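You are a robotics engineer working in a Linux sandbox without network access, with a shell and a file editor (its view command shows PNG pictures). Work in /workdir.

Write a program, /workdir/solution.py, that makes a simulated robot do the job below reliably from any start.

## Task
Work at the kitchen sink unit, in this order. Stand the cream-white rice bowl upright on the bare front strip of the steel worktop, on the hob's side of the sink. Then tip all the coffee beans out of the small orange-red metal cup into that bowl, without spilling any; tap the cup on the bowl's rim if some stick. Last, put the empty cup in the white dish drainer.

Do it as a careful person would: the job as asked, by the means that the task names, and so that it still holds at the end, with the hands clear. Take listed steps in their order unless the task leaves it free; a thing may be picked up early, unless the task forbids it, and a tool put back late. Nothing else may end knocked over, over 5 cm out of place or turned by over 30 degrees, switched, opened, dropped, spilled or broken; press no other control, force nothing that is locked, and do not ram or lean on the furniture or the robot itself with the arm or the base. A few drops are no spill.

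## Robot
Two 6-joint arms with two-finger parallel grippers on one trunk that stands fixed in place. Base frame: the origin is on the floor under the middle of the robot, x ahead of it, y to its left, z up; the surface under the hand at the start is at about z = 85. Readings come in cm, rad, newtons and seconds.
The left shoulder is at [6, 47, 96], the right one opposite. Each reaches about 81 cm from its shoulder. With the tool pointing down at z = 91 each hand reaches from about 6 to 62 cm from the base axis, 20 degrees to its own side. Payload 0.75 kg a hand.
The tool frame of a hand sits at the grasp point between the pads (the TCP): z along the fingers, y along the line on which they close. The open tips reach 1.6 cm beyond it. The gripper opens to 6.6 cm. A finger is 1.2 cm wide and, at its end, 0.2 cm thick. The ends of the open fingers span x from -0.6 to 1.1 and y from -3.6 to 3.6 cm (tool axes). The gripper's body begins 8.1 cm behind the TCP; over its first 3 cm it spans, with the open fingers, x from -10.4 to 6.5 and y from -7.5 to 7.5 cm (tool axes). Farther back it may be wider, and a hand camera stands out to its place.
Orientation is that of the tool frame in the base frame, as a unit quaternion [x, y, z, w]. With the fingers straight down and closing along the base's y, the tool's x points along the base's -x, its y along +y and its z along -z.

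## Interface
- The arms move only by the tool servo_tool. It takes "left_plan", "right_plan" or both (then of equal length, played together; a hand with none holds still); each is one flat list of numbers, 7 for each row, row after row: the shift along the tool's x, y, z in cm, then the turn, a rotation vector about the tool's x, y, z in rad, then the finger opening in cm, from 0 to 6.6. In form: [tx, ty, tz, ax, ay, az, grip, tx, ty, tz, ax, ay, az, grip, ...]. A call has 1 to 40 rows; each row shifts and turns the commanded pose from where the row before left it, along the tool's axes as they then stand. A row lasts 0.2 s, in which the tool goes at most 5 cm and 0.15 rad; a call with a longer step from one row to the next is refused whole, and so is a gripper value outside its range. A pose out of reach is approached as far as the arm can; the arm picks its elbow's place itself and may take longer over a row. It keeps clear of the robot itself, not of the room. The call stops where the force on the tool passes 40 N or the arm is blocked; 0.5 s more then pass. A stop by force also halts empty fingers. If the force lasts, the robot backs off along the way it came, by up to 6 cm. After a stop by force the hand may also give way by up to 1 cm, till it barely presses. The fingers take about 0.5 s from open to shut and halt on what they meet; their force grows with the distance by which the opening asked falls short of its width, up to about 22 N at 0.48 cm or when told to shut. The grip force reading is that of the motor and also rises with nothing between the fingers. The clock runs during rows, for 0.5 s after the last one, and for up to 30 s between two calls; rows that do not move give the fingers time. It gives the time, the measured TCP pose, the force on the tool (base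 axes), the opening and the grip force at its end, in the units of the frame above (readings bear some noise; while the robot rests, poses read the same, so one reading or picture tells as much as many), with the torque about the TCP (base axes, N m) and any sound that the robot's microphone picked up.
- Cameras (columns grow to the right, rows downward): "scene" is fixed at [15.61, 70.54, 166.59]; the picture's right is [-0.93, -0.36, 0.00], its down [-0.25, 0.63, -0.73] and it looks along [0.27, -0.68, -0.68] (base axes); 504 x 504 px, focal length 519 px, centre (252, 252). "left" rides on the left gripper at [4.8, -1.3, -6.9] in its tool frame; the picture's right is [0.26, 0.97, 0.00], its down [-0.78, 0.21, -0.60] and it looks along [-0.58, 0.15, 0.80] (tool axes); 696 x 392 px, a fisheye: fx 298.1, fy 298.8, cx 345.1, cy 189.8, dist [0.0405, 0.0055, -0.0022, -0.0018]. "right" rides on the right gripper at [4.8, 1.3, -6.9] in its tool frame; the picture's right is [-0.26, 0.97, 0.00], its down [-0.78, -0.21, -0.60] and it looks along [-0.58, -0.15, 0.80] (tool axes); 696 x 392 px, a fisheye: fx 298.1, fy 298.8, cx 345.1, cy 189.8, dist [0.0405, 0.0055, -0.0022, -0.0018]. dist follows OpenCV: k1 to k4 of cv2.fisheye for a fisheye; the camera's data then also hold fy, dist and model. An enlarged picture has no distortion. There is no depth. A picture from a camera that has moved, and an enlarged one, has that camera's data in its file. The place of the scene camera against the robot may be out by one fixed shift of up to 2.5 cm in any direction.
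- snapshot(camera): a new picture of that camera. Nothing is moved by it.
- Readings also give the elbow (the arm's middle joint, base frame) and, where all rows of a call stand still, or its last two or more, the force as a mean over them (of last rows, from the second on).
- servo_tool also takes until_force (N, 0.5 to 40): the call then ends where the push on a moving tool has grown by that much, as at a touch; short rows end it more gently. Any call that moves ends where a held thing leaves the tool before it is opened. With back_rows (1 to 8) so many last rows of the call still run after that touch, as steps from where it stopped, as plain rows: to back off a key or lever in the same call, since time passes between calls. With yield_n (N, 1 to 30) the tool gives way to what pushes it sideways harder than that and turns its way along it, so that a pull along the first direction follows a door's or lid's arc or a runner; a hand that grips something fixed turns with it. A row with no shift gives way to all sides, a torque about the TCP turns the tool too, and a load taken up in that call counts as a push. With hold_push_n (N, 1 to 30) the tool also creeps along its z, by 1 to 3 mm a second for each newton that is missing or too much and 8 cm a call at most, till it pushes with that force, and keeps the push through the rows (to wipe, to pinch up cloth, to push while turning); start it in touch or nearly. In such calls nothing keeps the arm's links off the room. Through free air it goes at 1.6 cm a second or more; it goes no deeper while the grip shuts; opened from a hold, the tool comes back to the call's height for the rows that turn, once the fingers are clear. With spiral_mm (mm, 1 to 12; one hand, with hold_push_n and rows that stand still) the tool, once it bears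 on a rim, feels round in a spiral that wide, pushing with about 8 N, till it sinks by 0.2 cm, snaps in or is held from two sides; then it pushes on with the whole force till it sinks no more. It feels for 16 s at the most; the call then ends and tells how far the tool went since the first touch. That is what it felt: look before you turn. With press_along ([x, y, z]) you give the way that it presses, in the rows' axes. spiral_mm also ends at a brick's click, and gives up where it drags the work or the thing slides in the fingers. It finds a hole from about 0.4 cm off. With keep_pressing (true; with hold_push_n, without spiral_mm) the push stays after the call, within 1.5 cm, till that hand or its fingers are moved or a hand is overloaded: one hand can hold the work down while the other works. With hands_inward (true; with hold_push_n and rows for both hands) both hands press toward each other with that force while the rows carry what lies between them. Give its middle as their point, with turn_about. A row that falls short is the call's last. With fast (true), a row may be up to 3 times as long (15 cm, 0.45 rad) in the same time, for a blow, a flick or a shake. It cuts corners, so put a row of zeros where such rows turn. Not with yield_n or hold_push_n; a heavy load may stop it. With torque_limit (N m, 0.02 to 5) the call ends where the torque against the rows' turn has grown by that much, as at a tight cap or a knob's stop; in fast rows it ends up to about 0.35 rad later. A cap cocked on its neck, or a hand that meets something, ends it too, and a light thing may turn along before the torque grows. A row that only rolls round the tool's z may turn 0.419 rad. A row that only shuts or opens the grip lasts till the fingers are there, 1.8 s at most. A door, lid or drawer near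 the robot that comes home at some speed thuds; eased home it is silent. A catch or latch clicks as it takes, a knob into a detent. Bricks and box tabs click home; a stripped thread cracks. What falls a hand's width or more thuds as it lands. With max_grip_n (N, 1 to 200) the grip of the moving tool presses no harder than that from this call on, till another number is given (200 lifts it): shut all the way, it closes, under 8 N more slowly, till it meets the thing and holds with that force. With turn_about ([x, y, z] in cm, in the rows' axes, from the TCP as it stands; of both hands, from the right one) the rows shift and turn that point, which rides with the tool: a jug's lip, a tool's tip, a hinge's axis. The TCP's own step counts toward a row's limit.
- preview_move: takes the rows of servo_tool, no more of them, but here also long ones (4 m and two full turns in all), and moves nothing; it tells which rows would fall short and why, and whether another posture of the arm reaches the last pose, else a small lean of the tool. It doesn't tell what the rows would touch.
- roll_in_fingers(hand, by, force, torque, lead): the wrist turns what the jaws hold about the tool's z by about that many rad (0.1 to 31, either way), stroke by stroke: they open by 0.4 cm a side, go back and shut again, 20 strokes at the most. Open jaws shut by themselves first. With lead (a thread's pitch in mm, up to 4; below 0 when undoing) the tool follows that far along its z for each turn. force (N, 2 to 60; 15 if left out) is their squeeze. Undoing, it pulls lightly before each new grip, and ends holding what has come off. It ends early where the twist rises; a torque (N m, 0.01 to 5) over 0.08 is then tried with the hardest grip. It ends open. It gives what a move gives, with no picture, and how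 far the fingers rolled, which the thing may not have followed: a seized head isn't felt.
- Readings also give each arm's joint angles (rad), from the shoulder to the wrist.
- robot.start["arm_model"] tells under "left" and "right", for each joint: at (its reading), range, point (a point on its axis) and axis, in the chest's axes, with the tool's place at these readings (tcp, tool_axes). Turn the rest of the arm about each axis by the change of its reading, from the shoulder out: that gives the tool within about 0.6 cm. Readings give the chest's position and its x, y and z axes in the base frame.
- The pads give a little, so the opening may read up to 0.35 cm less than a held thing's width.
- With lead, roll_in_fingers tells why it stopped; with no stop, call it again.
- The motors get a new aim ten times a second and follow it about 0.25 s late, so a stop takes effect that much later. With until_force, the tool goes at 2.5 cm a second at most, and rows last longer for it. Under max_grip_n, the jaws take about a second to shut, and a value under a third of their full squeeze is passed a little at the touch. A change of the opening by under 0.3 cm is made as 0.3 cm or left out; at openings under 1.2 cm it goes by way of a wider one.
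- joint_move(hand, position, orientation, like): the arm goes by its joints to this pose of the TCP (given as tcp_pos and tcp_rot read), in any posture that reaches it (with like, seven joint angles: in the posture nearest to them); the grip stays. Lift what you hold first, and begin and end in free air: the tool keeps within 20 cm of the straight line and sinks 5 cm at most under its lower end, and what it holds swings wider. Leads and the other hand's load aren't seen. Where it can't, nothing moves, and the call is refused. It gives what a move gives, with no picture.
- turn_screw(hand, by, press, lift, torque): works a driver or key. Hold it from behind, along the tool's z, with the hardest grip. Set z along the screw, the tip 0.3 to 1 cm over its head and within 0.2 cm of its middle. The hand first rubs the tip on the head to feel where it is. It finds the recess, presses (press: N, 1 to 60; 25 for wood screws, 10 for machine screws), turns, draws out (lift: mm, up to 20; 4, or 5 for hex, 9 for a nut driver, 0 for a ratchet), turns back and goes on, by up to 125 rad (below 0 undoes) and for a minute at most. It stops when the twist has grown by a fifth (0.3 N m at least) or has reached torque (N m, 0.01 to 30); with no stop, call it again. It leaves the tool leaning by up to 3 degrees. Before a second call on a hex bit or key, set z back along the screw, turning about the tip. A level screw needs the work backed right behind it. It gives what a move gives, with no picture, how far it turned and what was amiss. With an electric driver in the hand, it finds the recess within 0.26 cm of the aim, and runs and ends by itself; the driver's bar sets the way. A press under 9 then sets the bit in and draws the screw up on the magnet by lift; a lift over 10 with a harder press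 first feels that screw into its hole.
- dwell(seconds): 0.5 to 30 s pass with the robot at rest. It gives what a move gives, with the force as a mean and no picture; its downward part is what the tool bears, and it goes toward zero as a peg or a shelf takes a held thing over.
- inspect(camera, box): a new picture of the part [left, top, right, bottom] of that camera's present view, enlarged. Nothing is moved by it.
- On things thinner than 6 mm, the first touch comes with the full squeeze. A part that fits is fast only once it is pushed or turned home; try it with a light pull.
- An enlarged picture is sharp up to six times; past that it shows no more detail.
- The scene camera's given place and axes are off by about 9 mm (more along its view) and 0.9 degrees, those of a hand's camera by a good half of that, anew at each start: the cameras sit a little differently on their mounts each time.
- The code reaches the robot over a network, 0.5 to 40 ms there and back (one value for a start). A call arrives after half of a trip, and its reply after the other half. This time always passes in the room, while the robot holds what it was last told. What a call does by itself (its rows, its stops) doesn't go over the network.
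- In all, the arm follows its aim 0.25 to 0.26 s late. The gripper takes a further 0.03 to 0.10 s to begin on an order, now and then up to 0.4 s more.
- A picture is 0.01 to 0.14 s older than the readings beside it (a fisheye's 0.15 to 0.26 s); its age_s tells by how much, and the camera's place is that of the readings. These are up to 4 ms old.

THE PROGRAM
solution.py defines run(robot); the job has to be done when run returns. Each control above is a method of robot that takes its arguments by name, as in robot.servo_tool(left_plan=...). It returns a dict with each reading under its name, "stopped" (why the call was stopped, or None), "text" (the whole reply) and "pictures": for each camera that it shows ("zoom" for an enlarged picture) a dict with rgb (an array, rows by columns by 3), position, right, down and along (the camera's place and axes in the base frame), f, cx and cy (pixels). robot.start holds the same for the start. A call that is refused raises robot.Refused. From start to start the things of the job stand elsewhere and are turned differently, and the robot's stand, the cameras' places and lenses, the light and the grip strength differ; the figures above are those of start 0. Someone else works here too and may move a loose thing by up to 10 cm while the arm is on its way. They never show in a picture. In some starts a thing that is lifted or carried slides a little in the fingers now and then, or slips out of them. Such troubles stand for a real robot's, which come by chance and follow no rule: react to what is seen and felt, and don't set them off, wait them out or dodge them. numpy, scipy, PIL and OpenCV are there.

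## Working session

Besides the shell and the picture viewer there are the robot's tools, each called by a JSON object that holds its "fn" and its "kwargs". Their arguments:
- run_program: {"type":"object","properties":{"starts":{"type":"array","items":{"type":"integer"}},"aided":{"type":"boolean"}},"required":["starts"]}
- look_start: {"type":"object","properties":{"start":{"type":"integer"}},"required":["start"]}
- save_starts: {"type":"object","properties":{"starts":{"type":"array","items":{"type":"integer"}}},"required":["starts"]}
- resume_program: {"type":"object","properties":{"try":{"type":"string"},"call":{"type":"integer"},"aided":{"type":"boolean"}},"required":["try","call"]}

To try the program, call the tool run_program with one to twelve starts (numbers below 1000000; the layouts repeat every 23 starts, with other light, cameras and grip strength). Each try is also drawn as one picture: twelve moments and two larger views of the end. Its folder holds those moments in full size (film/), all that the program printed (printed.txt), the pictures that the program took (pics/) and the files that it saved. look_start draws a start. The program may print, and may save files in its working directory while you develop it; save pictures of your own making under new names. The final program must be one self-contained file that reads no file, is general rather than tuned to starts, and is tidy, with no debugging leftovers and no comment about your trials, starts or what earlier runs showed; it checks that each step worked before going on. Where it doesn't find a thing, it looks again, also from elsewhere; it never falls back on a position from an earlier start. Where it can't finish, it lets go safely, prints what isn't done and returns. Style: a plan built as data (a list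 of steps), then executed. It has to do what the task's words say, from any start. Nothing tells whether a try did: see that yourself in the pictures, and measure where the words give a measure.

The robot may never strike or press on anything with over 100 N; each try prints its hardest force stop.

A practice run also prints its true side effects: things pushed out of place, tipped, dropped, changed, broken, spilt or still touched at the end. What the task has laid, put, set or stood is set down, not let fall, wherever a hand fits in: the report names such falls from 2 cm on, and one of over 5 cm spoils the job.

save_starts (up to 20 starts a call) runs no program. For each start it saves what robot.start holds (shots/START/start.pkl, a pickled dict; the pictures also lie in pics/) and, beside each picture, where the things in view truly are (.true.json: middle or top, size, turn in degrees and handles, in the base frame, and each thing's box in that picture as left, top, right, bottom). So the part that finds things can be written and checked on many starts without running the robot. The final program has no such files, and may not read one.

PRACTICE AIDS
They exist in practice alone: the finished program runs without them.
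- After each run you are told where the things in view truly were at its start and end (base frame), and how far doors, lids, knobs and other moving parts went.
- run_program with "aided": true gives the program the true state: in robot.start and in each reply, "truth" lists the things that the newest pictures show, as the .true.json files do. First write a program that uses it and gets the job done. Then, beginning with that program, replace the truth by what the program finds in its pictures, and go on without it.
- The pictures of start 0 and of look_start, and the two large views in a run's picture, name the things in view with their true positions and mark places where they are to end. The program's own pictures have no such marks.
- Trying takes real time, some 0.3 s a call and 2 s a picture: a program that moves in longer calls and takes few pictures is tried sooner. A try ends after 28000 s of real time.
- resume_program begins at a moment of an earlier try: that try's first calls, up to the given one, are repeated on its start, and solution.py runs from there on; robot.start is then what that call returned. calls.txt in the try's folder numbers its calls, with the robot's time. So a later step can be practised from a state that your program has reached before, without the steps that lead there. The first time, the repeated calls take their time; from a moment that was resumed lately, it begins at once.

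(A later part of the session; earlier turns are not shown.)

```bash
cd /workdir && cat src/20_arm.py src/30_kitchen.py
```

```text
# ---------------------------------------------------------------- arms

class Arm:
    """One arm: its kinematics, its readings and its moves.

    The motors' readings are out by an offset at each joint. Only reading and command are in the
    motors' terms; all other poses are true ones, as far as calibrate has found the offsets.
    """

    def __init__(self, robot, side):
        self.robot, self.side = robot, side
        self.sign = 1 if side == "left" else -1
        model = robot.start["arm_model"][side]
        shoulder, elbow, wrist = (np.array(model["point"][k]) for k in (1, 3, 5))
        self.shoulder = shoulder + robot.start["chest position"]
        self.upper, self.fore = norm(elbow - shoulder), norm(wrist - elbow)
        self.hand = norm(model["tcp"] - wrist)
        self.offsets = np.zeros(6)
        self.read(robot.start)
        self.lens = View(robot.start["pictures"][side])
        self.told_mount = self.mount = self.reading.inverse().then(self.lens.pose)
        self.command = self.goal = self.reading
        self.grip, self.load = OPEN, None

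    def read(self, reply):
        rotation = Rotation.from_quat(reply[self.side + "_tcp_rot"]).as_matrix()
        self.reading = Pose(np.array(reply[self.side + "_tcp_pos"]), rotation)
        self.gap = reply[self.side + "_finger_gap"]

    @property
    def pose(self):
        return self.chain(self.joints(self.reading) + self.offsets)

    @property
    def aim(self):
        return self.chain(self.joints(self.command) + self.offsets)

    def joints(self, pose):
        """Bearing, slopes of upper arm and forearm (from upright) and the three wrist angles."""
        w = pose.backed(self.hand).p - self.shoulder
        d, a, b = norm(w), self.upper, self.fore
        slope = np.arctan2(norm(w[:2]), w[2])
        upper = slope - np.arccos(np.clip((a * a + d * d - b * b) / (2 * a * d), -1, 1))
        fore = slope + np.arccos(np.clip((b * b + d * d - a * a) / (2 * b * d), -1, 1))
        m = (rot_z(bearing(w)) @ rot_y(np.degrees(fore))).T @ pose.R
        wrist = np.arctan2(m[1, 2], m[0, 2]), np.arccos(np.clip(m[2, 2], -1, 1)), np.arctan2(m[2, 1], -m[2, 0])
        return np.r_[bearing(w), np.degrees([upper, fore, *wrist])]

    def chain(self, q):
        """The tool's pose at these joint angles."""
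        upper, fore = rot_z(q[0]) @ rot_y(q[1]), rot_z(q[0]) @ rot_y(q[2])
        axes = fore @ rot_z(q[3]) @ rot_y(q[4]) @ rot_z(q[5])
        return Pose(self.shoulder + self.upper * upper[:, 2] + self.fore * fore[:, 2] + self.hand * axes[:, 2], axes)

    def motor_pose(self, pose):
        """What to command for a true pose, drawn in where it lies beyond the arm's reach."""
        pose = self.chain(self.joints(pose) - self.offsets)
        w = pose.backed(self.hand).p - self.shoulder
        return pose.shifted(-unit(w) * max(0.0, norm(w) - (self.upper + self.fore - 0.3)))

    def slack(self, *poses):
        """Room left to the arm's nearest limit over these poses; 6 degrees count as 1 cm."""
        room = []
        for pose in poses:
            w = pose.backed(self.hand).p - self.shoulder
            q = self.joints(pose) - self.offsets
            angles = min(100 - abs(q[0]), 79 - q[1], 160 - abs(q[3]), q[4] - 12, 122 - q[4], 168 - abs(q[5]))
            room.append(min(self.upper + self.fore - 0.6 - norm(w), (norm(w[:2]) - 14) / 2, angles / 6))
        return min(room)

    def body(self, gap):
        """Points that stand for the hand, in the tool frame."""
        fingers = [[x * (0.6 + 2 * t), y * (gap / 2 + 0.2 + 2.2 * t), 1.6 - 9.6 * t]
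                   for t in np.linspace(0, 1, 9) for x in (-1, 0, 1) for y in (-1, 1)]
        lens = -1.3 * self.sign
        return np.vstack([fingers,
                          block((-2.4, 2.4), (-7.5, 7.5), (-11, -8.1)),
                          block((-10.4, -5), (-2.3, 2.3), (-13.5, -9.5)),
                          block((4.2, 6.5), (lens - 1, lens + 1), (-9, -6.7)),
                          block((-3, 3), (-3, 3), (-23, -11))])

    def mirrored(self, x, y, z, yaw, lean, roll):
        """This arm's counterpart of a pose of the right hand."""
        return Pose(np.array([x, -self.sign * y, z], float), tool_axes(-self.sign * yaw, lean, -self.sign * roll))

    def sight(self, pixel):
        """The direction, in the tool frame, that a pixel of the hand's camera looks along."""
        return self.mount.R @ self.lens.rays(np.array([pixel], float))[0]

    def look(self):
        """Come to rest and take a picture."""
        self.send([], rest=2)
        view = View(self.robot.snapshot(camera=self.side)["pictures"][self.side])
        view.joints = self.joints(view.pose.then(self.told_mount.inverse()))
        return self.place_camera(view)

    def place_camera(self, view):
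        """Put a view of this hand's camera where it truly was taken."""
        view.pose = self.chain(view.joints + self.offsets).then(self.mount)
        return view

    def look_round(self):
        views = []
        for stop in ROUND:
            self.travel(self.mirrored(*stop))
            views.append(self.look())
        return views

    def calibrate(self, views):
        """Find the joints' offsets and the camera's true mount, so that the views agree."""
        def apply(x):
            self.offsets = np.r_[0, x[:5] * (1, 1, 3, 3, 3)]
            self.mount = Pose(self.told_mount.p + 0.5 * x[5:8], turn(0.007 * x[8:]) @ self.told_mount.R)
            places, axes = map(np.array, zip(*(self.place_camera(view).pose for view in views)))
            a, b = (axes[i] @ rays_i[..., None])[..., 0], (axes[j] @ rays_j[..., None])[..., 0]
            plane_a, plane_b = np.cross(places[j] - places[i], a), np.cross(places[j] - places[i], b)
            return np.degrees((plane_a * b).sum(1) / np.hypot(norm(plane_a), norm(plane_b)))

        def cost(x):
            miss = apply(x) / tolerance
            return np.r_[miss / np.sqrt(1 + miss ** 2 / 2), 2 * x]

        i, j, rays_i, rays_j = feature_matches(views)
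        x = np.zeros(11)
        for tolerance in (2, 1, 0.5, 0.25, 0.12):
            x = least_squares(cost, x, max_nfev=20).x
        agreeing = (np.abs(apply(x)) < 0.2).sum()
        self.goal = self.aim
        if agreeing < 120:
            raise Trouble(f"the {self.side} hand's pictures do not agree with one another")

    def send(self, poses, rest=0, **options):
        """Command one pose a row, then rest rows."""
        rows = [self.command]
        for pose in poses:
            rows += line(rows[-1], self.motor_pose(pose), 4.9, 0.148)
        rows += [rows[-1]] * rest
        for first in range(0, len(rows) - 1, 40):
            part = rows[first:first + 41]
            plan = [float(value) for a, b in itertools.pairwise(part)
                    for value in (*a.to_local(b.p), *Rotation.from_matrix(a.R.T @ b.R).as_rotvec(), self.grip)]
            try:
                reply = self.robot.servo_tool(**{self.side + "_plan": plan}, **options)
            except self.robot.Refused as refusal:
                self.goal = self.aim
                raise Trouble(f"a move of the {self.side} arm was refused: {refusal}") from refusal
            self.read(reply)
            self.command = part[-1]
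            stopped = reply["stopped"] or ("out of reach" if "out of reach" in reply["text"] else None)
            if stopped:
                self.command, self.goal = self.reading, self.pose
            if self.load and self.gap < LEAST_GAP[self.load]:
                raise Trouble(f"the {self.load} is not between the fingers")
            if stopped:
                raise Trouble(f"the {self.side} arm was stopped: {stopped}")

    def move(self, *goals, step=2.0, swing=0.1, rest=0):
        """Go through the goals in straight lines."""
        poses = [self.aim]
        for goal in goals:
            poses += line(poses[-1], goal, step, swing)
        self.goal = goals[-1]
        self.send(poses[1:], rest)

    def travel(self, goal):
        """Rise above the things on the worktop, swing across by way of the joints, and come down."""
        start, end = (pose.at_least(CARRY_Z if self.load else TRAVEL_Z) for pose in (self.aim, goal))
        if start.p[2] > self.pose.p[2] + 3:
            self.move(start, step=1.5, rest=3)
        first, last = self.joints(start), self.joints(end)
        count = int(np.abs(last - first).max() / 12) + 2
        way = [self.chain(first + t * (last - first)).at_least(start.p[2] + t * (end.p[2] - start.p[2]))
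               for t in np.linspace(0, 1, count)]
        self.move(*way, goal, step=3.0 if self.load else 4.0, swing=0.14)

    def park(self):
        if not self.parked():
            self.travel(self.mirrored(*PARKED))

    def parked(self):
        return norm(self.pose.p - self.mirrored(*PARKED).p) < 5

    def lead(self, gain):
        """How far the aim should lead the goal, given what the soft joints now fall short of it."""
        lead = self.aim.p - self.goal.p + gain * (self.goal.p - self.pose.p)
        return unit(lead) * min(norm(lead), 2.2)

    def settle(self, within=0.15):
        """Nudge the aim till the tool is at the goal."""
        for _ in range(4):
            if norm(self.goal.p - self.pose.p) < within:
                break
            self.send(line(self.aim, self.goal.shifted(self.lead(0.9)), 1.0, 0.1), rest=1)

    def track(self, goals, rows=4, step=1.0, swing=0.06):
        """Follow a path closely: a few rows a call, with a correction after each call."""
        path = [self.goal]
        for goal in goals:
            path += line(path[-1], goal, step, swing)
        for first in range(1, len(path), rows):
            part = path[first:first + rows]
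            old, new = self.aim.p - self.goal.p, self.lead(0.7)
            self.goal = part[-1]
            self.send([pose.shifted(old + (new - old) * (k + 1) / len(part)) for k, pose in enumerate(part)])

        self.grip = opening
        self.send([], rest=4)

    def lower_to_touch(self, pose):
        """Sink toward the pose, and past it, till the tool no longer follows; then take the push off.

        Gives how far above the pose the tool came to rest.
        """
        stalled = 0
        for goal in line(self.goal, pose.lifted(1.6), 1.0, 0.06) + line(pose.lifted(1.6), pose.lifted(-3), 0.3, 1):
            height, lead = self.pose.p[2], flat(self.lead(0.6 * (not stalled)))
            self.goal = goal
            self.send(line(self.aim, goal.shifted(lead), 0.5, 0.06), rest=1)
            behind = self.pose.p[2] - self.aim.p[2]
            stalled = stalled + 1 if height - self.pose.p[2] < 0.12 and behind > 0.5 else 0
            if stalled == 2 or behind > 1.5:
                self.send([self.aim.lifted(behind - 0.4)], rest=1)
                self.goal = self.aim
                return self.pose.p[2] - pose.p[2]
        raise Trouble(f"nothing was met where the {self.load} should come to stand")


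# ---------------------------------------------------------------- planning

SQUARE_GRIP = Pose(-CUP_GRIP_DEPTH * UP, tool_axes(0, CUP_GRIP_LEAN)).inverse()


def grip_lean(held):
    """The lean of the tool at which the cup, held at this pose in the tool frame, is upright."""
    return angle_between(held.R[:, 2], -UP)


def above(pose):
    """Where the hand comes from to set a thing down at this pose, and goes after letting go."""
    return pose.backed(3).lifted(8.5)


def plan_viewpoint(arm, target, distance, direction=-UP, yaws=range(-120, 121, 15), leans=range(-20, 51, 5)):
    """A pose from which a free part of the hand's picture shows the target, about along direction."""
    options = []
    for pixel in PIXELS_BESIDE_CUP if arm.load else FREE_PIXELS:
        sight = arm.sight(pixel)
        for axes in itertools.starmap(tool_axes, itertools.product(yaws, leans)):
            along = axes @ sight
            pose = Pose(target - distance * along - axes @ arm.mount.p, axes)
            farther = max(0.0, TRAVEL_Z + 1.5 * bool(arm.load) - pose.p[2]) / max(-along[2], 0.1)
            pose = pose.shifted(-farther * along)
            slack = arm.slack(pose)
            if slack > 0 and farther < 12:
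                awkward = angle_between(along, direction) / 25 + abs(arm.joints(pose)[5]) / 200 + farther / 8
                options.append((min(slack, 2) - awkward, pose))
    return best_of(options)


def pour_pose(bowl, held, axes):
    """The tool pose with these axes at which the cup's lip hangs just over the bowl's middle."""
    cup = Pose(np.zeros(3), axes).then(held)
    mouth, angle = cup.R[:, 2], tilt(cup)
    lip = cup.p + CUP_RIM_R * unit(mouth[2] * mouth - UP) * min(1, angle / 50)
    place = bowl.p - lip + unit(flat(mouth)) * np.interp(angle, [0, 60, 100], [0, 0.5, -0.8])
    height = bowl.p[2] + np.interp(angle, [0, 60, 90], [1.5, 1.1, 0.9]) - cup.to_world(cup_shell())[:, 2].min()
    return Pose(at_height(place, height), axes)


def pour_path(bowl, held, yaw, way):
    """25 poses that turn the cup over: a half roll with the fingers going down, then a swing up."""
    upright = grip_lean(held)
    rolls = np.r_[np.linspace(0, 180, 13), np.full(12, 180)]
    sinking = np.interp(rolls[:13], [0, 45, 90, 135, 180], [1, 0.58, 0.36, 0.27, 0.22]) * upright
    leans = np.r_[sinking, np.linspace(sinking[-1], min(POUR_TILT - upright, 78), 13)[1:]]
    return [pour_pose(bowl, held, tool_axes(yaw, lean, way * roll)) for lean, roll in zip(leans, rolls)]


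def tap_pose(bowl, held, axes):
    """The tool pose with these axes at which the overturned cup's side lies on the bowl's rim."""
    cup = Pose(np.zeros(3), axes).then(held)
    mouth = cup.R[:, 2]
    side = cup.p - 2.2 * mouth + np.interp(2.2, [0, CUP_HEIGHT], [CUP_RIM_R, CUP_FOOT_R]) * unit(mouth[2] * mouth - UP)
    return Pose(bowl.p - BOWL_RIM_R * unit(flat(mouth)) - side, axes)


class Kitchen:
    """Where the things were last seen, and the poses in which an arm can work on them.

    A plan that the arm cannot reach, or that has no room, comes out as None.
    """

    def __init__(self):
        self.at = {}

    @property
    def strip(self):
        """The middle of the worktop's front strip."""
        return at_height(self.at["hob"].p[:2] + STRIP_FROM_HOB, WORKTOP_Z)

    def on_strip(self, bowl):
        off = np.abs(bowl.p - self.strip - BOWL_HEIGHT * UP)
        return bool(all(off < (*STRIP_LEEWAY, 1.5)))

    def in_drainer(self, cup):
        return rounded_box_distance(self.at["drainer"].to_local([cup.p]), DRAINER_INSIDE)[0] < -CUP_RIM_R

    def room(self, points, poses, *vessels):
        """How far points that ride through the poses keep off the drainer and the named vessels."""
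        points = np.vstack([pose.to_world(points) for pose in poses])
        q = self.at["drainer"].to_local(points)
        inside = -rounded_box_distance(q, DRAINER_INSIDE) + 0.2 * np.clip(q[:, 2], -9, 0)
        outside = rounded_box_distance(q, np.add(DRAINER_OUTSIDE, (DRAINER_TAB[0], 0, 0)))
        gaps = [clearance(np.maximum(inside, outside), q[:, 2] - 0.2)]
        for name in vessels:
            q = points - self.at[name].p
            gaps.append(clearance(norm(q[:, :2]) - (BOWL_RIM_R if name == "bowl" else CUP_RIM_R), q[:, 2]))
        return min(gaps)

    def pinch(self, arm):
        """The pose in which the fingers straddle the bowl's rim."""
        hand, options = arm.body(PINCH_OPENING), []
        for yaw, lean, roll in itertools.product(range(-180, 180, 10), (19, 23, 27, 35, 45), (-90, 90)):
            pose = self.at["bowl"].then(Pose(rot_z(yaw) @ PINCH_POINT, tool_axes(yaw, lean, roll)))
            slack = arm.slack(pose, pose.backed(8))
            if slack > 0 and (room := self.room(hand, [pose, pose.backed(4)], "cup")) > 0.4:
                awkward = abs(lean - BOWL_WALL_LEAN) / 15 + abs(arm.joints(pose)[5]) / 300 + 0.3 * (roll * arm.sign < 0)
                options.append((0.7 * min(slack, 2) + min(room, 2) - awkward, pose))
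        return best_of(options)

    def setting(self, arm, spot, pinch):
        """The pose that stands the bowl on the spot, if it is carried there from the pinch."""
        hand, start, options = arm.body(PINCH_OPENING), pinch.backed(5).at_least(CARRY_Z), []
        roll = 90 * np.sign(pinch.R[2, 1])
        for yaw in bearing(pinch.R[:, 2]) + np.arange(-90, 91, 10):
            pose = spot.then(Pose(rot_z(yaw) @ PINCH_POINT, tool_axes(yaw, BOWL_WALL_LEAN, roll)))
            slack = arm.slack(pose, *line(start, above(pose).at_least(CARRY_Z), 8, 0.3)[1:])
            if slack > 0 and (room := self.room(hand, [pose], "cup")) > 1:
                options.append((min(slack, 4) + min(room, 3) - abs(yaw - bearing(pinch.R[:, 2])) / 60, pose))
        return best_of(options)

    def bowl_move(self, arm, pourers):
        """Pinch, setting pose and spot that bring the bowl to where one of the pourers can fill it."""
        pinch, spots = self.pinch(arm), []
        for dx, dy in itertools.product((0, -1.5), range(-24, 25, 2)):
            spot = Pose(self.strip + (dx, dy, BOWL_HEIGHT), np.eye(3))
            apart, room = norm(flat(spot.p - self.at["cup"].p)), self.room(ring(BOWL_RIM_R), [spot])
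            if pinch and apart > 12 and room > 0.8:
                spots.append((0.5 * min(apart, 20) + 0.4 * min(room, 4) - abs(dy) / 10 - abs(dx) / 3, spot))
        for least_slack in (1.5, 0):
            for _, spot in sorted(spots, key=lambda option: -option[0]):
                if any(self.pour(pourer, spot, SQUARE_GRIP, least_slack) for pourer in pourers):
                    if setting := self.setting(arm, spot, pinch):
                        return pinch, setting, spot
        return None

    def cup_grasp(self, arm):
        """The pose in which the fingers lie on either side of the cup, a little under its rim."""
        hand, options = arm.body(OPEN), []
        for yaw, lean in itertools.product(range(-90, 91, 5), (CUP_GRIP_LEAN, CUP_GRIP_LEAN - 10)):
            pose = Pose(self.at["cup"].to_world(-CUP_GRIP_DEPTH * UP), tool_axes(yaw, lean))
            slack = arm.slack(pose, pose.backed(8), pose.at_least(TRAVEL_Z), pose.backed(8).at_least(TRAVEL_Z))
            if slack > 0 and (room := self.room(hand, [pose, pose.backed(4), pose.backed(8)], "bowl")) > 0.6:
                options.append((min(slack, 3) + min(room, 3) - abs(yaw) / 60 - (CUP_GRIP_LEAN - lean) / 5, pose))
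        return best_of(options)

    def pour(self, arm, bowl, held, least_slack=0):
        """The bearing of the hand and the way of its roll for a pour into this bowl."""
        hand, options = np.vstack([arm.body(OPEN), held.to_world(cup_shell(16))]), []
        if norm(bowl.p - arm.shoulder) > arm.upper + arm.fore + arm.hand / 2:
            return None
        for yaw, way in itertools.product(range(-90, 91, 10), (-1, 1)):
            path = pour_path(bowl, held, yaw, way)[::2]
            slack = arm.slack(*path)
            if slack > least_slack and (room := self.room(hand, path)) > 0.8:
                options.append((min(slack, 4) + min(room, 3) - abs(yaw) / 40, (yaw, way)))
        return best_of(options)

    def showing(self, arm, viewer, held, slope):
        """Poses in which one hand tips the cup's mouth toward the camera of the other."""
        place, facing = np.array([self.strip[0] - 1, 9 * arm.sign, CARRY_Z]), np.array([0, -arm.sign * cos(slope), sin(slope)])
        shown, seeing = [], []
        for yaw in range(-150, 151, 10):
            axes = tool_axes(yaw, grip_lean(held))
            axes = turn_between(axes @ rot_y(5) @ held.R[:, 2], facing) @ axes
            pose = Pose(place - axes @ held.p, axes)
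            if abs(yaw) <= 90 and pose.to_world(arm.body(OPEN))[:, 2].min() > DRAINER_TOP_Z + 1.5:
                shown.append((min(arm.slack(pose), 3) - abs(yaw) / 100, pose))
            sight = viewer.sight(FREE_PIXELS[0])
            axes = turn_between(tool_axes(yaw, 0) @ sight, -facing) @ tool_axes(yaw, 0)
            pose = Pose(place + 30 * facing - axes @ viewer.mount.p, axes)
            seeing.append((viewer.slack(pose), pose))
        return best_of(shown), best_of(seeing)

    def stowage(self, arm, held):
        """The pose that stands the cup on the drainer's floor with the hand clear of its walls."""
        hand, options = np.vstack([arm.body(OPEN), held.to_world(cup_shell(16))]), []
        for yaw, nod in itertools.product(range(-90, 91, 10), (0, 7)):
            axes = tool_axes(yaw, grip_lean(held) - nod)
            for u, w in itertools.product(np.arange(-7.5, 7.6, 1.5), np.arange(-4.5, 4.6, 1.5)):
                mouth = at_height(self.at["drainer"].to_world([u, w, 0]), DRAINER_FLOOR_Z + CUP_HEIGHT)
                pose = Pose(mouth - axes @ held.p, axes)
                slack = arm.slack(pose, above(pose))
                if slack > 0 and (room := self.room(hand, [pose, *line(pose, above(pose), 4, 1)[:2]])) > 0.5:
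                    options.append((0.6 * min(slack, 2) + min(room, 3) - nod / 20 - abs(yaw) / 200, pose))
        return best_of(options)
```

```bash
cd /workdir && cat src/40_job.py; cat dev/hooks.py; cat dev/v.sh; ls runs | tail -20
```

```text
# ---------------------------------------------------------------- the job

class Job:
    """The steps of the job, and what is known of its progress."""

    def __init__(self, robot):
        self.robot, self.kitchen = robot, Kitchen()
        self.arm, self.idle = Arm(robot, "left"), Arm(robot, "right")
        self.seen = set()       # the things that were seen in their place since last handled
        self.held = None        # the cup's pose in the tool frame
        self.taken_at = None    # the tool's pose where its load was picked up
        self.surveyed = self.poured = self.cup_empty = False

    # What holds.

    def bowl_stands(self):
        return "bowl" in self.seen and self.kitchen.on_strip(self.kitchen.at["bowl"])

    def cup_stowed(self):
        return self.poured and "cup" in self.seen and self.kitchen.in_drainer(self.kitchen.at["cup"])

    def hands_clear(self):
        return all(arm.parked() and not arm.load for arm in (self.arm, self.idle))

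    # Looking.

    def note(self, name, pose):
        """Keep a sighting; all but the cup, which may stand on the worktop's lip, are level."""
        self.kitchen.at[name] = pose if name == "cup" else Pose(pose.p, rot_z(bearing(pose.R[:, 0])))
        self.seen.add(name)

    def scene(self):
        return View(self.robot.snapshot(camera="scene")["pictures"]["scene"])

    def find_all(self, calibrating=False):
        """Let the hand look round, and note every thing that it sees and does not hold."""
        self.scene_before = self.scene()
        views = self.arm.look_round()
        if calibrating:
            self.arm.calibrate(views)
        for name, looks in LOOKS.items():
            self.seen.discard(name)
            if name != self.arm.load and (found := looks.find(views)):
                self.note(name, found)

    def locate(self, name):
        """Find the bowl or the cup afresh: from above, else from the sides, else from all round."""
        arm, last, views = self.arm, self.kitchen.at[name], []
        self.seen.discard(name)
        for distance, direction in ((20, (0, 0, -1)), (30, (0, 0.6, -1)), (30, (0, -0.6, -1)), (30, (0.8, 0, -1))):
            if viewpoint := plan_viewpoint(arm, last.p, distance, np.array(direction)):
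                arm.travel(viewpoint)
                views.append(arm.look())
                if found := LOOKS[name].find(views, last):
                    return self.note(name, found)
        self.find_all()
        if name not in self.seen:
            raise Trouble(f"the {name} is not to be seen")

    def drainer_stayed(self):
        """Whether the scene camera shows the drainer as before; if not, it is found afresh."""
        if share_unmoved(self.scene_before, self.scene(), self.kitchen.at["drainer"].to_world(drainer_loops()[0])) > 0.25:
            return True
        self.find_all()
        if "drainer" not in self.seen:
            raise Trouble("the drainer is not to be seen")
        return False

    def check_grip(self):
        """See how the cup now sits in the fingers."""
        view = self.arm.look()
        tool = view.pose.then(self.arm.mount.inverse())
        if cup := LOOKS["cup"].refit([view], tool.then(self.held), (2, 0.4, 2, 4, 10, 0)):
            self.held = tool.inverse().then(cup)

    def beans_in_cup(self, slope):
        """Show the cup's inside to the other hand's camera."""
        shown, seeing = self.kitchen.showing(self.arm, self.idle, self.held, slope)
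        if not shown:
            raise Trouble("the cup cannot be shown to the other hand")
        self.arm.travel(shown)
        try:
            self.idle.travel(seeing)
            view = self.idle.look()
            box = cup_box(view, self.arm.pose.then(self.held).p)
            zoom = View(self.robot.inspect(camera=self.idle.side, box=box)["pictures"]["zoom"])
        finally:
            self.idle.park()
        return shows_beans(zoom)

    # Handling.

    def require(self, plan, what):
        """Pass a plan on; where this arm has none, the work goes over to the other."""
        if plan is None:
            self.surveyed = False
            raise Trouble(f"the {self.arm.side} arm has no way to {what}")
        return plan

    def pick_up(self, name, grasp, opening):
        """Close in on a thing, aiming anew at each stop; grip it, and lift it a little."""
        arm, at = self.arm, self.kitchen.at
        arm.travel(grasp.backed(8))
        arm.grip = opening
        for back in (8, 4.5):
            arm.track([grasp.backed(back)], rows=2)
            seen = LOOKS[name].refit([arm.look()], at[name], (0.6, 0.6, 0.6, 3, 3, 0))
            if not seen or norm(seen.p - at[name].p) > 1.5:
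                raise Trouble(f"the {name} is no longer where it was")
            hold = -CUP_GRIP_DEPTH * UP * (name == "cup")
            grasp = grasp.shifted(seen.to_world(hold) - at[name].to_world(hold))
            self.note(name, seen)
        arm.track([grasp], rows=2, step=0.8)
        arm.settle()
        self.seen.discard(name)
        arm.set_grip(0)
        arm.load, self.taken_at = name, grasp
        arm.move(grasp.lifted(3), step=0.6)

    def set_down(self, pose, opening, leeway):
        """From above the pose, lower the load till it stands, at most leeway too high; let go and draw back."""
        arm = self.arm
        too_high = arm.lower_to_touch(pose)
        if too_high > leeway:
            arm.move(above(pose), step=1.2, rest=4)
            raise Trouble(f"the {arm.load} met something {too_high:.1f} cm above where it should stand")
        arm.load = None
        arm.set_grip(opening)
        arm.move(above(arm.aim), step=1.2, rest=4)
        arm.settle(1.0)
        arm.grip = OPEN

    def put_back(self):
        """Set down what the hand holds where it was picked up."""
        if self.arm.load:
            self.arm.move(self.arm.aim.at_least(CARRY_Z), above(self.taken_at).at_least(CARRY_Z), above(self.taken_at))
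            self.set_down(self.taken_at, OPEN if self.arm.load == "cup" else PINCH_OPENING, 4)

    def recover(self):
        """After a trouble: take note of a lost load, and bring an empty hand up into free air."""
        arm = self.arm
        if arm.load and arm.gap < LEAST_GAP[arm.load]:
            last = self.kitchen.at[arm.load]
            self.kitchen.at[arm.load] = Pose(at_height(arm.pose.p, last.p[2]), np.eye(3))
            arm.load = None
        if not arm.load:
            arm.grip = max(arm.grip, PINCH_OPENING)
            arm.move(arm.aim.at_least(TRAVEL_Z), step=1.2, rest=3)
            arm.grip = OPEN

    # The steps.

    def survey(self):
        """Change to the other arm, and let it look round to find its own errors and the things."""
        self.put_back()
        self.arm, self.idle = self.idle, self.arm
        self.idle.park()
        self.find_all(calibrating=True)
        if missing := [name for name in LOOKS if name not in self.kitchen.at]:
            raise Trouble(f"the {self.arm.side} hand did not see the " + " or the ".join(missing))
        self.surveyed = True

    def take_bowl(self):
        kitchen, last = self.kitchen, self.kitchen.at["bowl"]
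        self.put_back()
        self.locate("bowl")
        if self.bowl_stands():
            return
        if norm(kitchen.at["bowl"].p - last.p) > 1.5:
            self.drainer_stayed()
        pourers = [arm for arm in (self.arm, self.idle) if kitchen.cup_grasp(arm) and kitchen.stowage(arm, SQUARE_GRIP)]
        pinch, self.setting, self.spot = self.require(kitchen.bowl_move(self.arm, pourers), "move the bowl")
        self.pick_up("bowl", pinch, PINCH_OPENING)

    def stand_bowl(self):
        arm, over = self.arm, above(self.setting)
        arm.move(arm.goal.backed(5).at_least(CARRY_Z), step=1.5, rest=3)
        arm.settle(1.0)
        arm.move(over.at_least(CARRY_Z), over, swing=0.08)
        self.set_down(self.setting, PINCH_OPENING, 3.5)
        self.kitchen.at["bowl"] = self.spot
        self.locate("bowl")
        if not self.bowl_stands():
            raise Trouble("the bowl is not on the strip")

    def take_cup(self):
        arm, kitchen = self.arm, self.kitchen
        self.locate("cup")
        if self.cup_stowed():
            return
        if not self.cup_empty:
            self.require(kitchen.pour(arm, kitchen.at["bowl"], SQUARE_GRIP), "pour into the bowl")
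        self.require(kitchen.stowage(arm, SQUARE_GRIP), "reach into the drainer")
        grasp = self.require(kitchen.cup_grasp(arm), "grip the cup")
        self.held = Pose(-CUP_GRIP_DEPTH * UP, rot_z(-bearing(grasp.R[:, 2])) @ grasp.R).inverse()
        self.pick_up("cup", grasp, OPEN)
        self.check_grip()

    def aim_at_bowl(self):
        """Carry the cup, nearly upright, to where the bowl shows beside it, and see where that is now."""
        arm, kitchen, looks = self.arm, self.kitchen, LOOKS["bowl"]
        yaw, _ = self.require(kitchen.pour(arm, kitchen.at["bowl"], self.held), "pour into the bowl")
        arm.move(arm.goal.at_least(TRAVEL_Z), step=1.2)
        views, leans = [], grip_lean(self.held) - np.array([15, 20, 25])
        for distance, turned in ((20, 0), (30, 0), (30, 45), (30, -45)):
            viewpoint = plan_viewpoint(arm, kitchen.at["bowl"].p, distance, -UP, yaw + turned + np.arange(-30, 31, 10), leans)
            if viewpoint:
                arm.move(viewpoint, step=1.5, swing=0.08)
                views.append(arm.look())
                if found := looks.find(views, kitchen.at["bowl"]):
                    return self.note("bowl", found)
        self.seen.discard("bowl")
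        raise Trouble("the bowl is not to be seen beside the cup")

    def pour(self, tap=False):
        arm, kitchen = self.arm, self.kitchen
        self.aim_at_bowl()
        self.check_grip()
        if not self.bowl_stands():
            raise Trouble("the bowl is no longer on the strip")
        bowl = kitchen.at["bowl"]
        style = kitchen.pour(arm, bowl, self.held)
        if not style or abs(grip_lean(self.held) - CUP_GRIP_LEAN) > 20:
            self.put_back()
            raise Trouble("the cup cannot be poured as it is held")
        arm.move(pour_path(bowl, self.held, *style)[0].lifted(2.5), step=1.5, swing=0.08)
        passed = []
        try:
            for leg, swing in ((slice(0, 7), 0.1), (slice(7, 13), 0.1), (slice(13, 19), 0.03), (slice(19, 25), 0.03)):
                self.check_grip()
                poses = pour_path(bowl, self.held, *style)[leg]
                passed += poses
                arm.track(poses, swing=swing)
            arm.send([], rest=8)
            self.poured = True
            if tap:
                self.tap(bowl, passed[-3])
        finally:
            if arm.gap >= LEAST_GAP["cup"]:
                arm.move(*[pose.lifted(2) for pose in reversed(passed)])

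    def tap(self, bowl, tipped):
        """Knock the overturned cup's side lightly on the bowl's rim, each time a little harder."""
        arm = self.arm
        self.check_grip()
        touch = tap_pose(bowl, self.held, tipped.R)
        arm.track([tipped.lifted(1), touch.lifted(3), touch.lifted(1.5)])
        arm.settle()
        raised = arm.aim
        for depth in (0.1, 0.25, 0.4):
            arm.send([raised.lifted(-1.5 - depth)], rest=1)
            arm.send([raised.lifted(1.5), raised])
        arm.track([touch.lifted(3)])

    def empty_cup(self):
        self.looks_in_cup = getattr(self, "looks_in_cup", 0) + 1
        self.cup_empty = not self.beans_in_cup((45, 35, 55)[self.looks_in_cup % 3 - 1])
        if not self.cup_empty:
            self.pour(tap=True)

    def stow_cup(self):
        arm, kitchen = self.arm, self.kitchen
        self.check_grip()
        pose = self.require(kitchen.stowage(arm, self.held), "set the cup in the drainer")
        over, place = above(pose), pose.then(self.held).p
        arm.travel(over.shifted(-8 * unit(flat(over.p - arm.shoulder))).at_least(CARRY_Z))
        if not self.drainer_stayed():
            return
        arm.move(over)
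        self.check_grip()
        self.set_down(pose.shifted(place - pose.then(self.held).p), OPEN, 1.8)
        kitchen.at["cup"] = Pose(place, np.eye(3))
        self.locate("cup")
        if not self.cup_stowed():
            raise Trouble("the cup is not in the drainer")

    def withdraw(self):
        self.put_back()
        self.arm.park()
        self.idle.park()


class Step(NamedTuple):
    name: str
    action: Callable
    done: Callable
    vital: bool = True      # whether the later steps have to wait for this one


PLAN = [
    Step("find the things", Job.survey, lambda job: job.surveyed),
    Step("take the bowl", Job.take_bowl, lambda job: job.arm.load == "bowl" or job.bowl_stands()),
    Step("stand the bowl on the front strip", Job.stand_bowl, Job.bowl_stands),
    Step("take the cup", Job.take_cup, lambda job: job.arm.load == "cup" or job.cup_stowed()),
    Step("tip the beans into the bowl", Job.pour, lambda job: job.poured),
    Step("get the last bean out of the cup", Job.empty_cup, lambda job: job.cup_empty, vital=False),
    Step("put the cup in the drainer", Job.stow_cup, Job.cup_stowed),
    Step("draw the hands back", Job.withdraw, Job.hands_clear),
]
TRIES = 5


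def attempt(job, name, action):
    """Run an action; on trouble say so and get the hand out of it."""
    try:
        action(job)
    except Trouble as trouble:
        print(f"Trouble, trying to {name}: {trouble}.")
        if action is not Job.recover:
            attempt(job, "get clear", Job.recover)


def run(robot):
    """Keep working on the first step of the plan that does not hold, till all do or one runs out of tries."""
    job, tries = Job(robot), Counter()
    while True:
        step = next((step for step in PLAN if not step.done(job) and (step.vital or tries[step] < TRIES)), None)
        if step is None or tries[step] == TRIES:
            break
        tries[step] += 1
        attempt(job, step.name, step.action)
    if not job.hands_clear():
        attempt(job, "let go", Job.withdraw)
    undone = [step.name for step in PLAN if not step.done(job)]
    print("Not done: " + "; ".join(undone) + "." if undone else "The job is done.")


# ======== development hooks (not part of the program)
import pickle, sys, time, traceback
np.set_printoptions(precision=2,suppress=True,linewidth=220)
DEV={'truth':{}, 'log':[], 'trace':[], 'job':None, 'calls':0,'t':0}
def trace(*a): DEV['trace'].append(' '.join(str(x) for x in a))
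def dev_truth(reply):
    for t in reply.get('truth') or []: DEV['truth'][t['name']]=t
def T(name):
    for k,t in DEV['truth'].items():
        if name in k: return t
    return {}
def dev_where():
    f=sys._getframe();names=[]
    while f:
        if isinstance(f.f_locals.get('self'),(Job,Arm)) and f.f_code.co_name not in('send','look') and not f.f_code.co_name.startswith(('<','dev')): names.append(f.f_code.co_name)
        f=f.f_back
    return '/'.join(names[::-1])
class Proxy:
    def __init__(s,r): s.r=r;s.start=r.start;s.Refused=r.Refused;dev_truth(r.start)
    def servo_tool(s,**k):
        reply=s.r.servo_tool(**k);dev_truth(reply);DEV['calls']+=1;DEV['t']=reply['t'];job=DEV['job']
        h='left' if 'left_plan' in k else 'right';arm=job.arm if job.arm.side==h else job.idle
        arm.read(reply)
        ex=[l for l in reply['text'].split('\n') if not l.startswith(('stops so far','left_','right_','chest','t:','right joints','left joints'))]
        b,c=T('rice bowl'),T('bean cup')
        trace(DEV['calls'],h[0],reply['t'],dev_where(),'p',arm.pose.p,'-goal',arm.pose.p-arm.goal.p,'F',np.round(reply[h+'_wrist_force']),'gap',arm.gap,ex or '','B',b.get('centre'),b.get('tilt'),'C',c.get('centre'),c.get('tilt'))
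        return reply
    def pic(s,reply):
        dev_truth(reply);DEV['calls']+=1;job=DEV['job']
        pic=dict(list(reply['pictures'].values())[0]);rgb=pic.pop('rgb');pic['png']=cv2.imencode('.png',rgb)[1].tobytes()
        DEV['log'].append(dict(tag=dev_where(),pic=pic,cam=list(reply['pictures'])[0],truth=dict(DEV['truth']),at={k:tuple(v) for k,v in job.kitchen.at.items()},held=job.held and tuple(job.held),
            arms={a.side:dict(offsets=a.offsets,mount=tuple(a.mount),told=tuple(a.told_mount),pose=tuple(a.pose),gap=a.gap) for a in (job.arm,job.idle)}))
        trace(DEV['calls'],'PIC',len(DEV['log'])-1,dev_where());return reply
    def snapshot(s,**k): return s.pic(s.r.snapshot(**k))
    def inspect(s,**k): return s.pic(s.r.inspect(**k))
def dev_wrap(cls,name,after):
    old=getattr(cls,name) if cls else globals()[name]
    def dev_new(*a,**k):
        t=time.process_time();r=old(*a,**k);after(r,time.process_time()-t,*a,**k);return r
    setattr(cls,name,dev_new) if cls else globals().__setitem__(name,dev_new)
dev_wrap(Job,'__init__',lambda r,t,job,robot:DEV.__setitem__('job',job))
dev_wrap(None,'fit_outline',lambda r,t,views,o,guess,*a:trace('      fit',r[0].p,'tilt %.0f'%tilt(r[0]),'shift',r[0].p-guess.p,'support',r[1] if len(r[1])<5 else r[1].max().round(2)))
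dev_wrap(Job,'note',lambda r,t,job,name,pose:trace('      NOTE',name,pose.p,'tilt %.0f'%tilt(pose),'true',T({'hob':'worktop','cup':'bean cup','bowl':'rice bowl'}.get(name,name)).get('top' if name=='hob' else 'centre')))
dev_wrap(Job,'check_grip',lambda r,t,job:trace('      HELD',job.held.p,'lean %.0f'%grip_lean(job.held)))
dev_wrap(Arm,'calibrate',lambda r,t,arm,v:trace('      CAL',arm.offsets,arm.mount.p-arm.told_mount.p,'%.1fs'%t))
for _n in ('bowl_move','cup_grasp','pour','stowage'):
    dev_wrap(Kitchen,_n,lambda r,t,k,arm,*a,_n=_n:trace('      PLAN',_n,arm.side,'%.1fs'%t,(r.p,'yaw %.0f lean %.0f'%(bearing(r.R[:,2]),angle_between(r.R[:,2],-UP))) if isinstance(r,Pose) else r if r is None or _n=='pour' else [(x.p,'%.0f/%.0f'%(bearing(x.R[:,2]),angle_between(x.R[:,2],-UP))) for x in r]))
_print=print
def print(*a): trace('>>>',*a);_print(*a)
_run=run
def run(robot):
    try: _run(Proxy(robot))
    except Exception: print(traceback.format_exc())
    finally:
        pickle.dump(DEV['log'],open('log.pkl','wb'));open('trace.txt','w').write('\n'.join(DEV['trace'])+'\n')
dev_wrap(None,'share_unmoved',lambda r,t,*a:trace('      UNMOVED %.2f'%r))
#!/bin/bash
# v.sh run [from-pattern] [lines]
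sed -e 's/np.float64//g; s/array//g; s/the readings are from after.*one.//; s/  */ /g; s/\[ /[/g' /workdir/runs/$1/trace.txt | grep -v "survey/look_round" | awk -v p="${2:-.}" '$0~p{f=1} f' | head -${3:-60} | cut -c1-${4:-200}
012_start27
012_start28
012_start29
012_start30
012_start31
012_start32
012_start33
012_start36
013_start25
013_start36
013_start37
013_start38
014_start25
014_start34
014_start35
014_start37
014_start39
014_start40
014_start41
014_start59
```

```bash
cd /workdir && ls runs/014_start41 runs/014_start41/film; for r in 25 37 59 39 40 41 35 34; do echo == $r; grep -E "NOTE|UNMOVED|HELD|>>>" runs/014_start$r/trace.txt | sed -e 's/np.float64//g; s/array//g; s/  */ /g' | cut -c1-140 | tail -22 | head -30; done | head -120
```

```text
runs/014_start41:
calls.txt
film
film.png
log.pkl
pics
printed.txt
solution.py
trace.txt

runs/014_start41/film:
00_0s.png
01_14s.png
02_26s.png
03_56s.png
04_77s.png
05_97s.png
06_108s.png
07_136s.png
08_164s.png
09_193s.png
10_214s.png
11_252s.png
== 25
 NOTE drainer [53.4 -6.4 94.22] tilt 0 true [54.7, -7.3, 90.1]
 NOTE bowl [49.69 -6.47 91.71] tilt 2 true [51.0, -7.1, 89.0]
 NOTE cup [26.95 -4.08 89.89] tilt 2 true [28.2, -4.4, 87.5]
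 NOTE bowl [49.69 -6.36 91.75] tilt 1 true [51.0, -7.1, 89.0]
 NOTE bowl [49.84 -6.37 91.45] tilt 3 true [51.0, -7.1, 89.0]
 NOTE bowl [49.84 -6.39 91.54] tilt 2 true [51.0, -7.1, 89.0]
 NOTE bowl [ 31.54 -37.57 90.83] tilt 1 true [32.4, -38.0, 88.0]
 NOTE cup [26.87 -4.02 90.19] tilt 2 true [28.2, -4.4, 87.5]
 NOTE cup [26.85 -4.05 89.86] tilt 1 true [28.2, -4.4, 87.5]
 NOTE cup [26.75 -4.14 89.96] tilt 1 true [28.2, -4.4, 87.5]
 HELD [-1.6 -0.09 -0.71] lean 56
 NOTE bowl [ 31.49 -37.61 90.7 ] tilt 1 true [32.4, -38.0, 88.0]
 HELD [-1.63 -0.07 -0.64] lean 56
 HELD [-1.59 -0.2 -0.56] lean 59
 HELD [-1.61 -0.14 -0.66] lean 56
 HELD [-1.61 -0.07 -0.58] lean 57
 HELD [-1.59 -0.11 -0.61] lean 57
 HELD [-1.59 -0.18 -0.66] lean 57
 UNMOVED 0.69
 HELD [-1.6 -0.06 -0.71] lean 55
 NOTE cup [58.25 -8.88 90.93] tilt 2 true [59.6, -9.5, 88.5]
>>> The job is done.
== 37
 NOTE drainer [53.91 -1.76 94.24] tilt 1 true [54.7, -2.3, 90.1]
 NOTE bowl [50.2 -1.83 91.73] tilt 2 true [51.0, -2.1, 89.0]
 NOTE cup [27.25 -5.83 90.12] tilt 5 true [27.8, -5.9, 87.7]
 NOTE bowl [50.19 -1.87 91.79] tilt 1 true [51.0, -2.1, 89.0]
 NOTE bowl [50.4 -1.76 91.61] tilt 2 true [51.0, -2.1, 89.0]
 NOTE bowl [50.36 -1.79 91.56] tilt 2 true [51.0, -2.1, 89.0]
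 NOTE bowl [ 31.87 -32.64 90.9 ] tilt 1 true [32.3, -32.9, 88.0]
 NOTE cup [27.21 -5.73 90.37] tilt 2 true [27.8, -5.9, 87.7]
 NOTE cup [27.16 -5.82 90.1 ] tilt 6 true [27.8, -5.9, 87.7]
 NOTE cup [27.2 -5.81 90.08] tilt 5 true [27.8, -5.9, 87.7]
 HELD [-1.77 -0.13 -0.72] lean 63
 NOTE bowl [ 31.88 -32.53 91.08] tilt 1 true [32.3, -32.9, 88.0]
 HELD [-1.76 -0.07 -0.84] lean 61
 HELD [-1.78 -0.04 -0.76] lean 62
 HELD [-1.76 -0.05 -0.82] lean 61
 HELD [-1.75 -0.03 -0.81] lean 61
 HELD [-1.75 -0.06 -0.76] lean 62
 HELD [-1.71 -0.06 -1.02] lean 62
 UNMOVED 0.56
 HELD [-1.73 -0.01 -0.99] lean 62
 NOTE cup [61.06 0.57 90.96] tilt 1 true [61.9, 0.3, 88.6]
>>> The job is done.
== 59
 NOTE drainer [55.62 18.96 94.58] tilt 1 true [54.7, 17.7, 90.1]
 NOTE bowl [51.83 19.01 92.16] tilt 1 true [51.0, 17.9, 89.0]
 NOTE cup [28.22 20.41 90.42] tilt 6 true [27.2, 19.8, 87.7]
 NOTE bowl [51.82 19.06 92.16] tilt 0 true [51.0, 17.9, 89.0]
 NOTE bowl [51.98 19.01 91.98] tilt 2 true [51.0, 17.9, 89.0]
 NOTE bowl [51.88 19.03 92.19] tilt 1 true [51.0, 17.9, 89.0]
 NOTE bowl [33.96 -1.43 90.9 ] tilt 1 true [32.7, -2.2, 88.0]
 NOTE cup [28.32 20.44 90.7 ] tilt 5 true [27.2, 19.8, 87.7]
 NOTE cup [28.19 20.44 90.44] tilt 6 true [27.2, 19.8, 87.7]
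 NOTE cup [28.14 20.37 90.48] tilt 6 true [27.2, 19.8, 87.7]
 HELD [-1.52 0.09 -0.59] lean 60
 NOTE bowl [33.93 -1.42 91.17] tilt 0 true [32.7, -2.2, 88.0]
 HELD [-1.48 0.21 -0.67] lean 60
 HELD [-1.48 0.22 -0.66] lean 60
 HELD [-1.46 0.18 -0.76] lean 59
 HELD [-1.49 0.22 -0.66] lean 60
 HELD [-1.5 0.24 -0.63] lean 61
 HELD [-1.48 0.21 -0.71] lean 60
 UNMOVED 0.55
 HELD [-1.5 0.23 -0.65] lean 60
 NOTE cup [61.64 18.4 91.55] tilt 1 true [60.9, 17.0, 88.6]
>>> The job is done.
== 39
 NOTE drainer [54.61 -2.93 94.79] tilt 1 true [54.7, -2.3, 90.1]
 NOTE bowl [50.92 -2.9 92.28] tilt 2 true [51.0, -2.1, 89.0]
 NOTE cup [ 28. -15.02 90.17] tilt 2 true [28.1, -14.6, 87.5]
 NOTE bowl [50.9 -2.92 92.32] tilt 2 true [51.0, -2.1, 89.0]
 NOTE bowl [51.09 -2.88 92.15] tilt 3 true [51.0, -2.1, 89.0]
 NOTE bowl [51.03 -2.92 92.12] tilt 3 true [51.0, -2.1, 89.0]
 NOTE bowl [ 32.18 -36.47 91.08] tilt 0 true [32.6, -36.0, 88.0]
 NOTE cup [ 27.9 -15.01 90.75] tilt 1 true [28.1, -14.6, 87.5]
 NOTE cup [ 27.67 -15.13 90.24] tilt 1 true [28.1, -14.6, 87.5]
 NOTE cup [ 27.67 -15.11 90.24] tilt 1 true [28.1, -14.6, 87.5]
 HELD [-1.63 -0.09 -0.82] lean 56
 NOTE bowl [ 32.27 -36.55 90.83] tilt 1 true [32.6, -36.0, 88.0]
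 HELD [-1.64 -0.11 -0.81] lean 55
 HELD [-1.61 -0.09 -0.87] lean 55
 HELD [-1.64 -0.14 -0.77] lean 56
 HELD [-1.65 -0.04 -0.77] lean 57
 HELD [-1.64 -0.02 -0.82] lean 56
 HELD [-1.64 -0.02 -0.82] lean 56
 UNMOVED 0.56
 HELD [-1.64 -0.02 -0.82] lean 56
 NOTE cup [59.4 -4.1 91.51] tilt 2 true [59.6, -3.0, 88.6]
>>> The job is done.
== 40
 NOTE drainer [53.67 3.56 94.61] tilt 1 true [54.7, 2.7, 90.1]
 NOTE bowl [49.98 3.46 92.1 ] tilt 2 true [51.0, 2.9, 89.0]
 NOTE cup [27.77 2.15 90.14] tilt 0 true [28.7, 1.8, 87.5]
 NOTE bowl [49.98 3.43 92.1 ] tilt 2 true [51.0, 2.9, 89.0]
 NOTE bowl [50.12 3.55 91.81] tilt 3 true [51.0, 2.9, 89.0]
 NOTE bowl [50.07 3.45 92. ] tilt 2 true [51.0, 2.9, 89.0]
 NOTE bowl [ 31.92 -27.28 91. ] tilt 1 true [32.6, -27.8, 88.0]
 NOTE cup [27.82 2.22 90.46] tilt 1 true [28.7, 1.8, 87.5]
 NOTE cup [27.6 2.1 90.09] tilt 1 true [28.7, 1.8, 87.5]
 NOTE cup [27.54 2.09 90.08] tilt 1 true [28.7, 1.8, 87.5]
 HELD [-1.6 -0.04 -0.67] lean 56
 NOTE bowl [ 32.17 -27.49 90.78] tilt 0 true [32.6, -27.8, 88.0]
 HELD [-1.59 -0. -0.74] lean 55
 HELD [-1.59 -0.01 -0.74] lean 55
 HELD [-1.55 0.05 -0.86] lean 54
 HELD [-1.59 0.07 -0.71] lean 56
 HELD [-1.59 0.08 -0.7 ] lean 56
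 HELD [-1.58 0.04 -0.72] lean 56
 UNMOVED 0.59
 HELD [-1.6 0.14 -0.64] lean 56
 NOTE cup [56.3 5.45 91.41] tilt 1 true [57.4, 4.9, 88.6]
>>> The job is done.
== 41
 NOTE drainer [55.31 -7.87 94.57] tilt 1 true [54.7, -7.3, 90.1]
 NOTE bowl [51.79 -7.22 91.36] tilt 2 true [51.0, -7.1, 89.0]
 NOTE cup [28.31 -4.81 89.92] tilt 6 true [27.2, -4.7, 87.7]
 NOTE bowl [51.74 -7.19 91.41] tilt 1 true [51.0, -7.1, 89.0]
```

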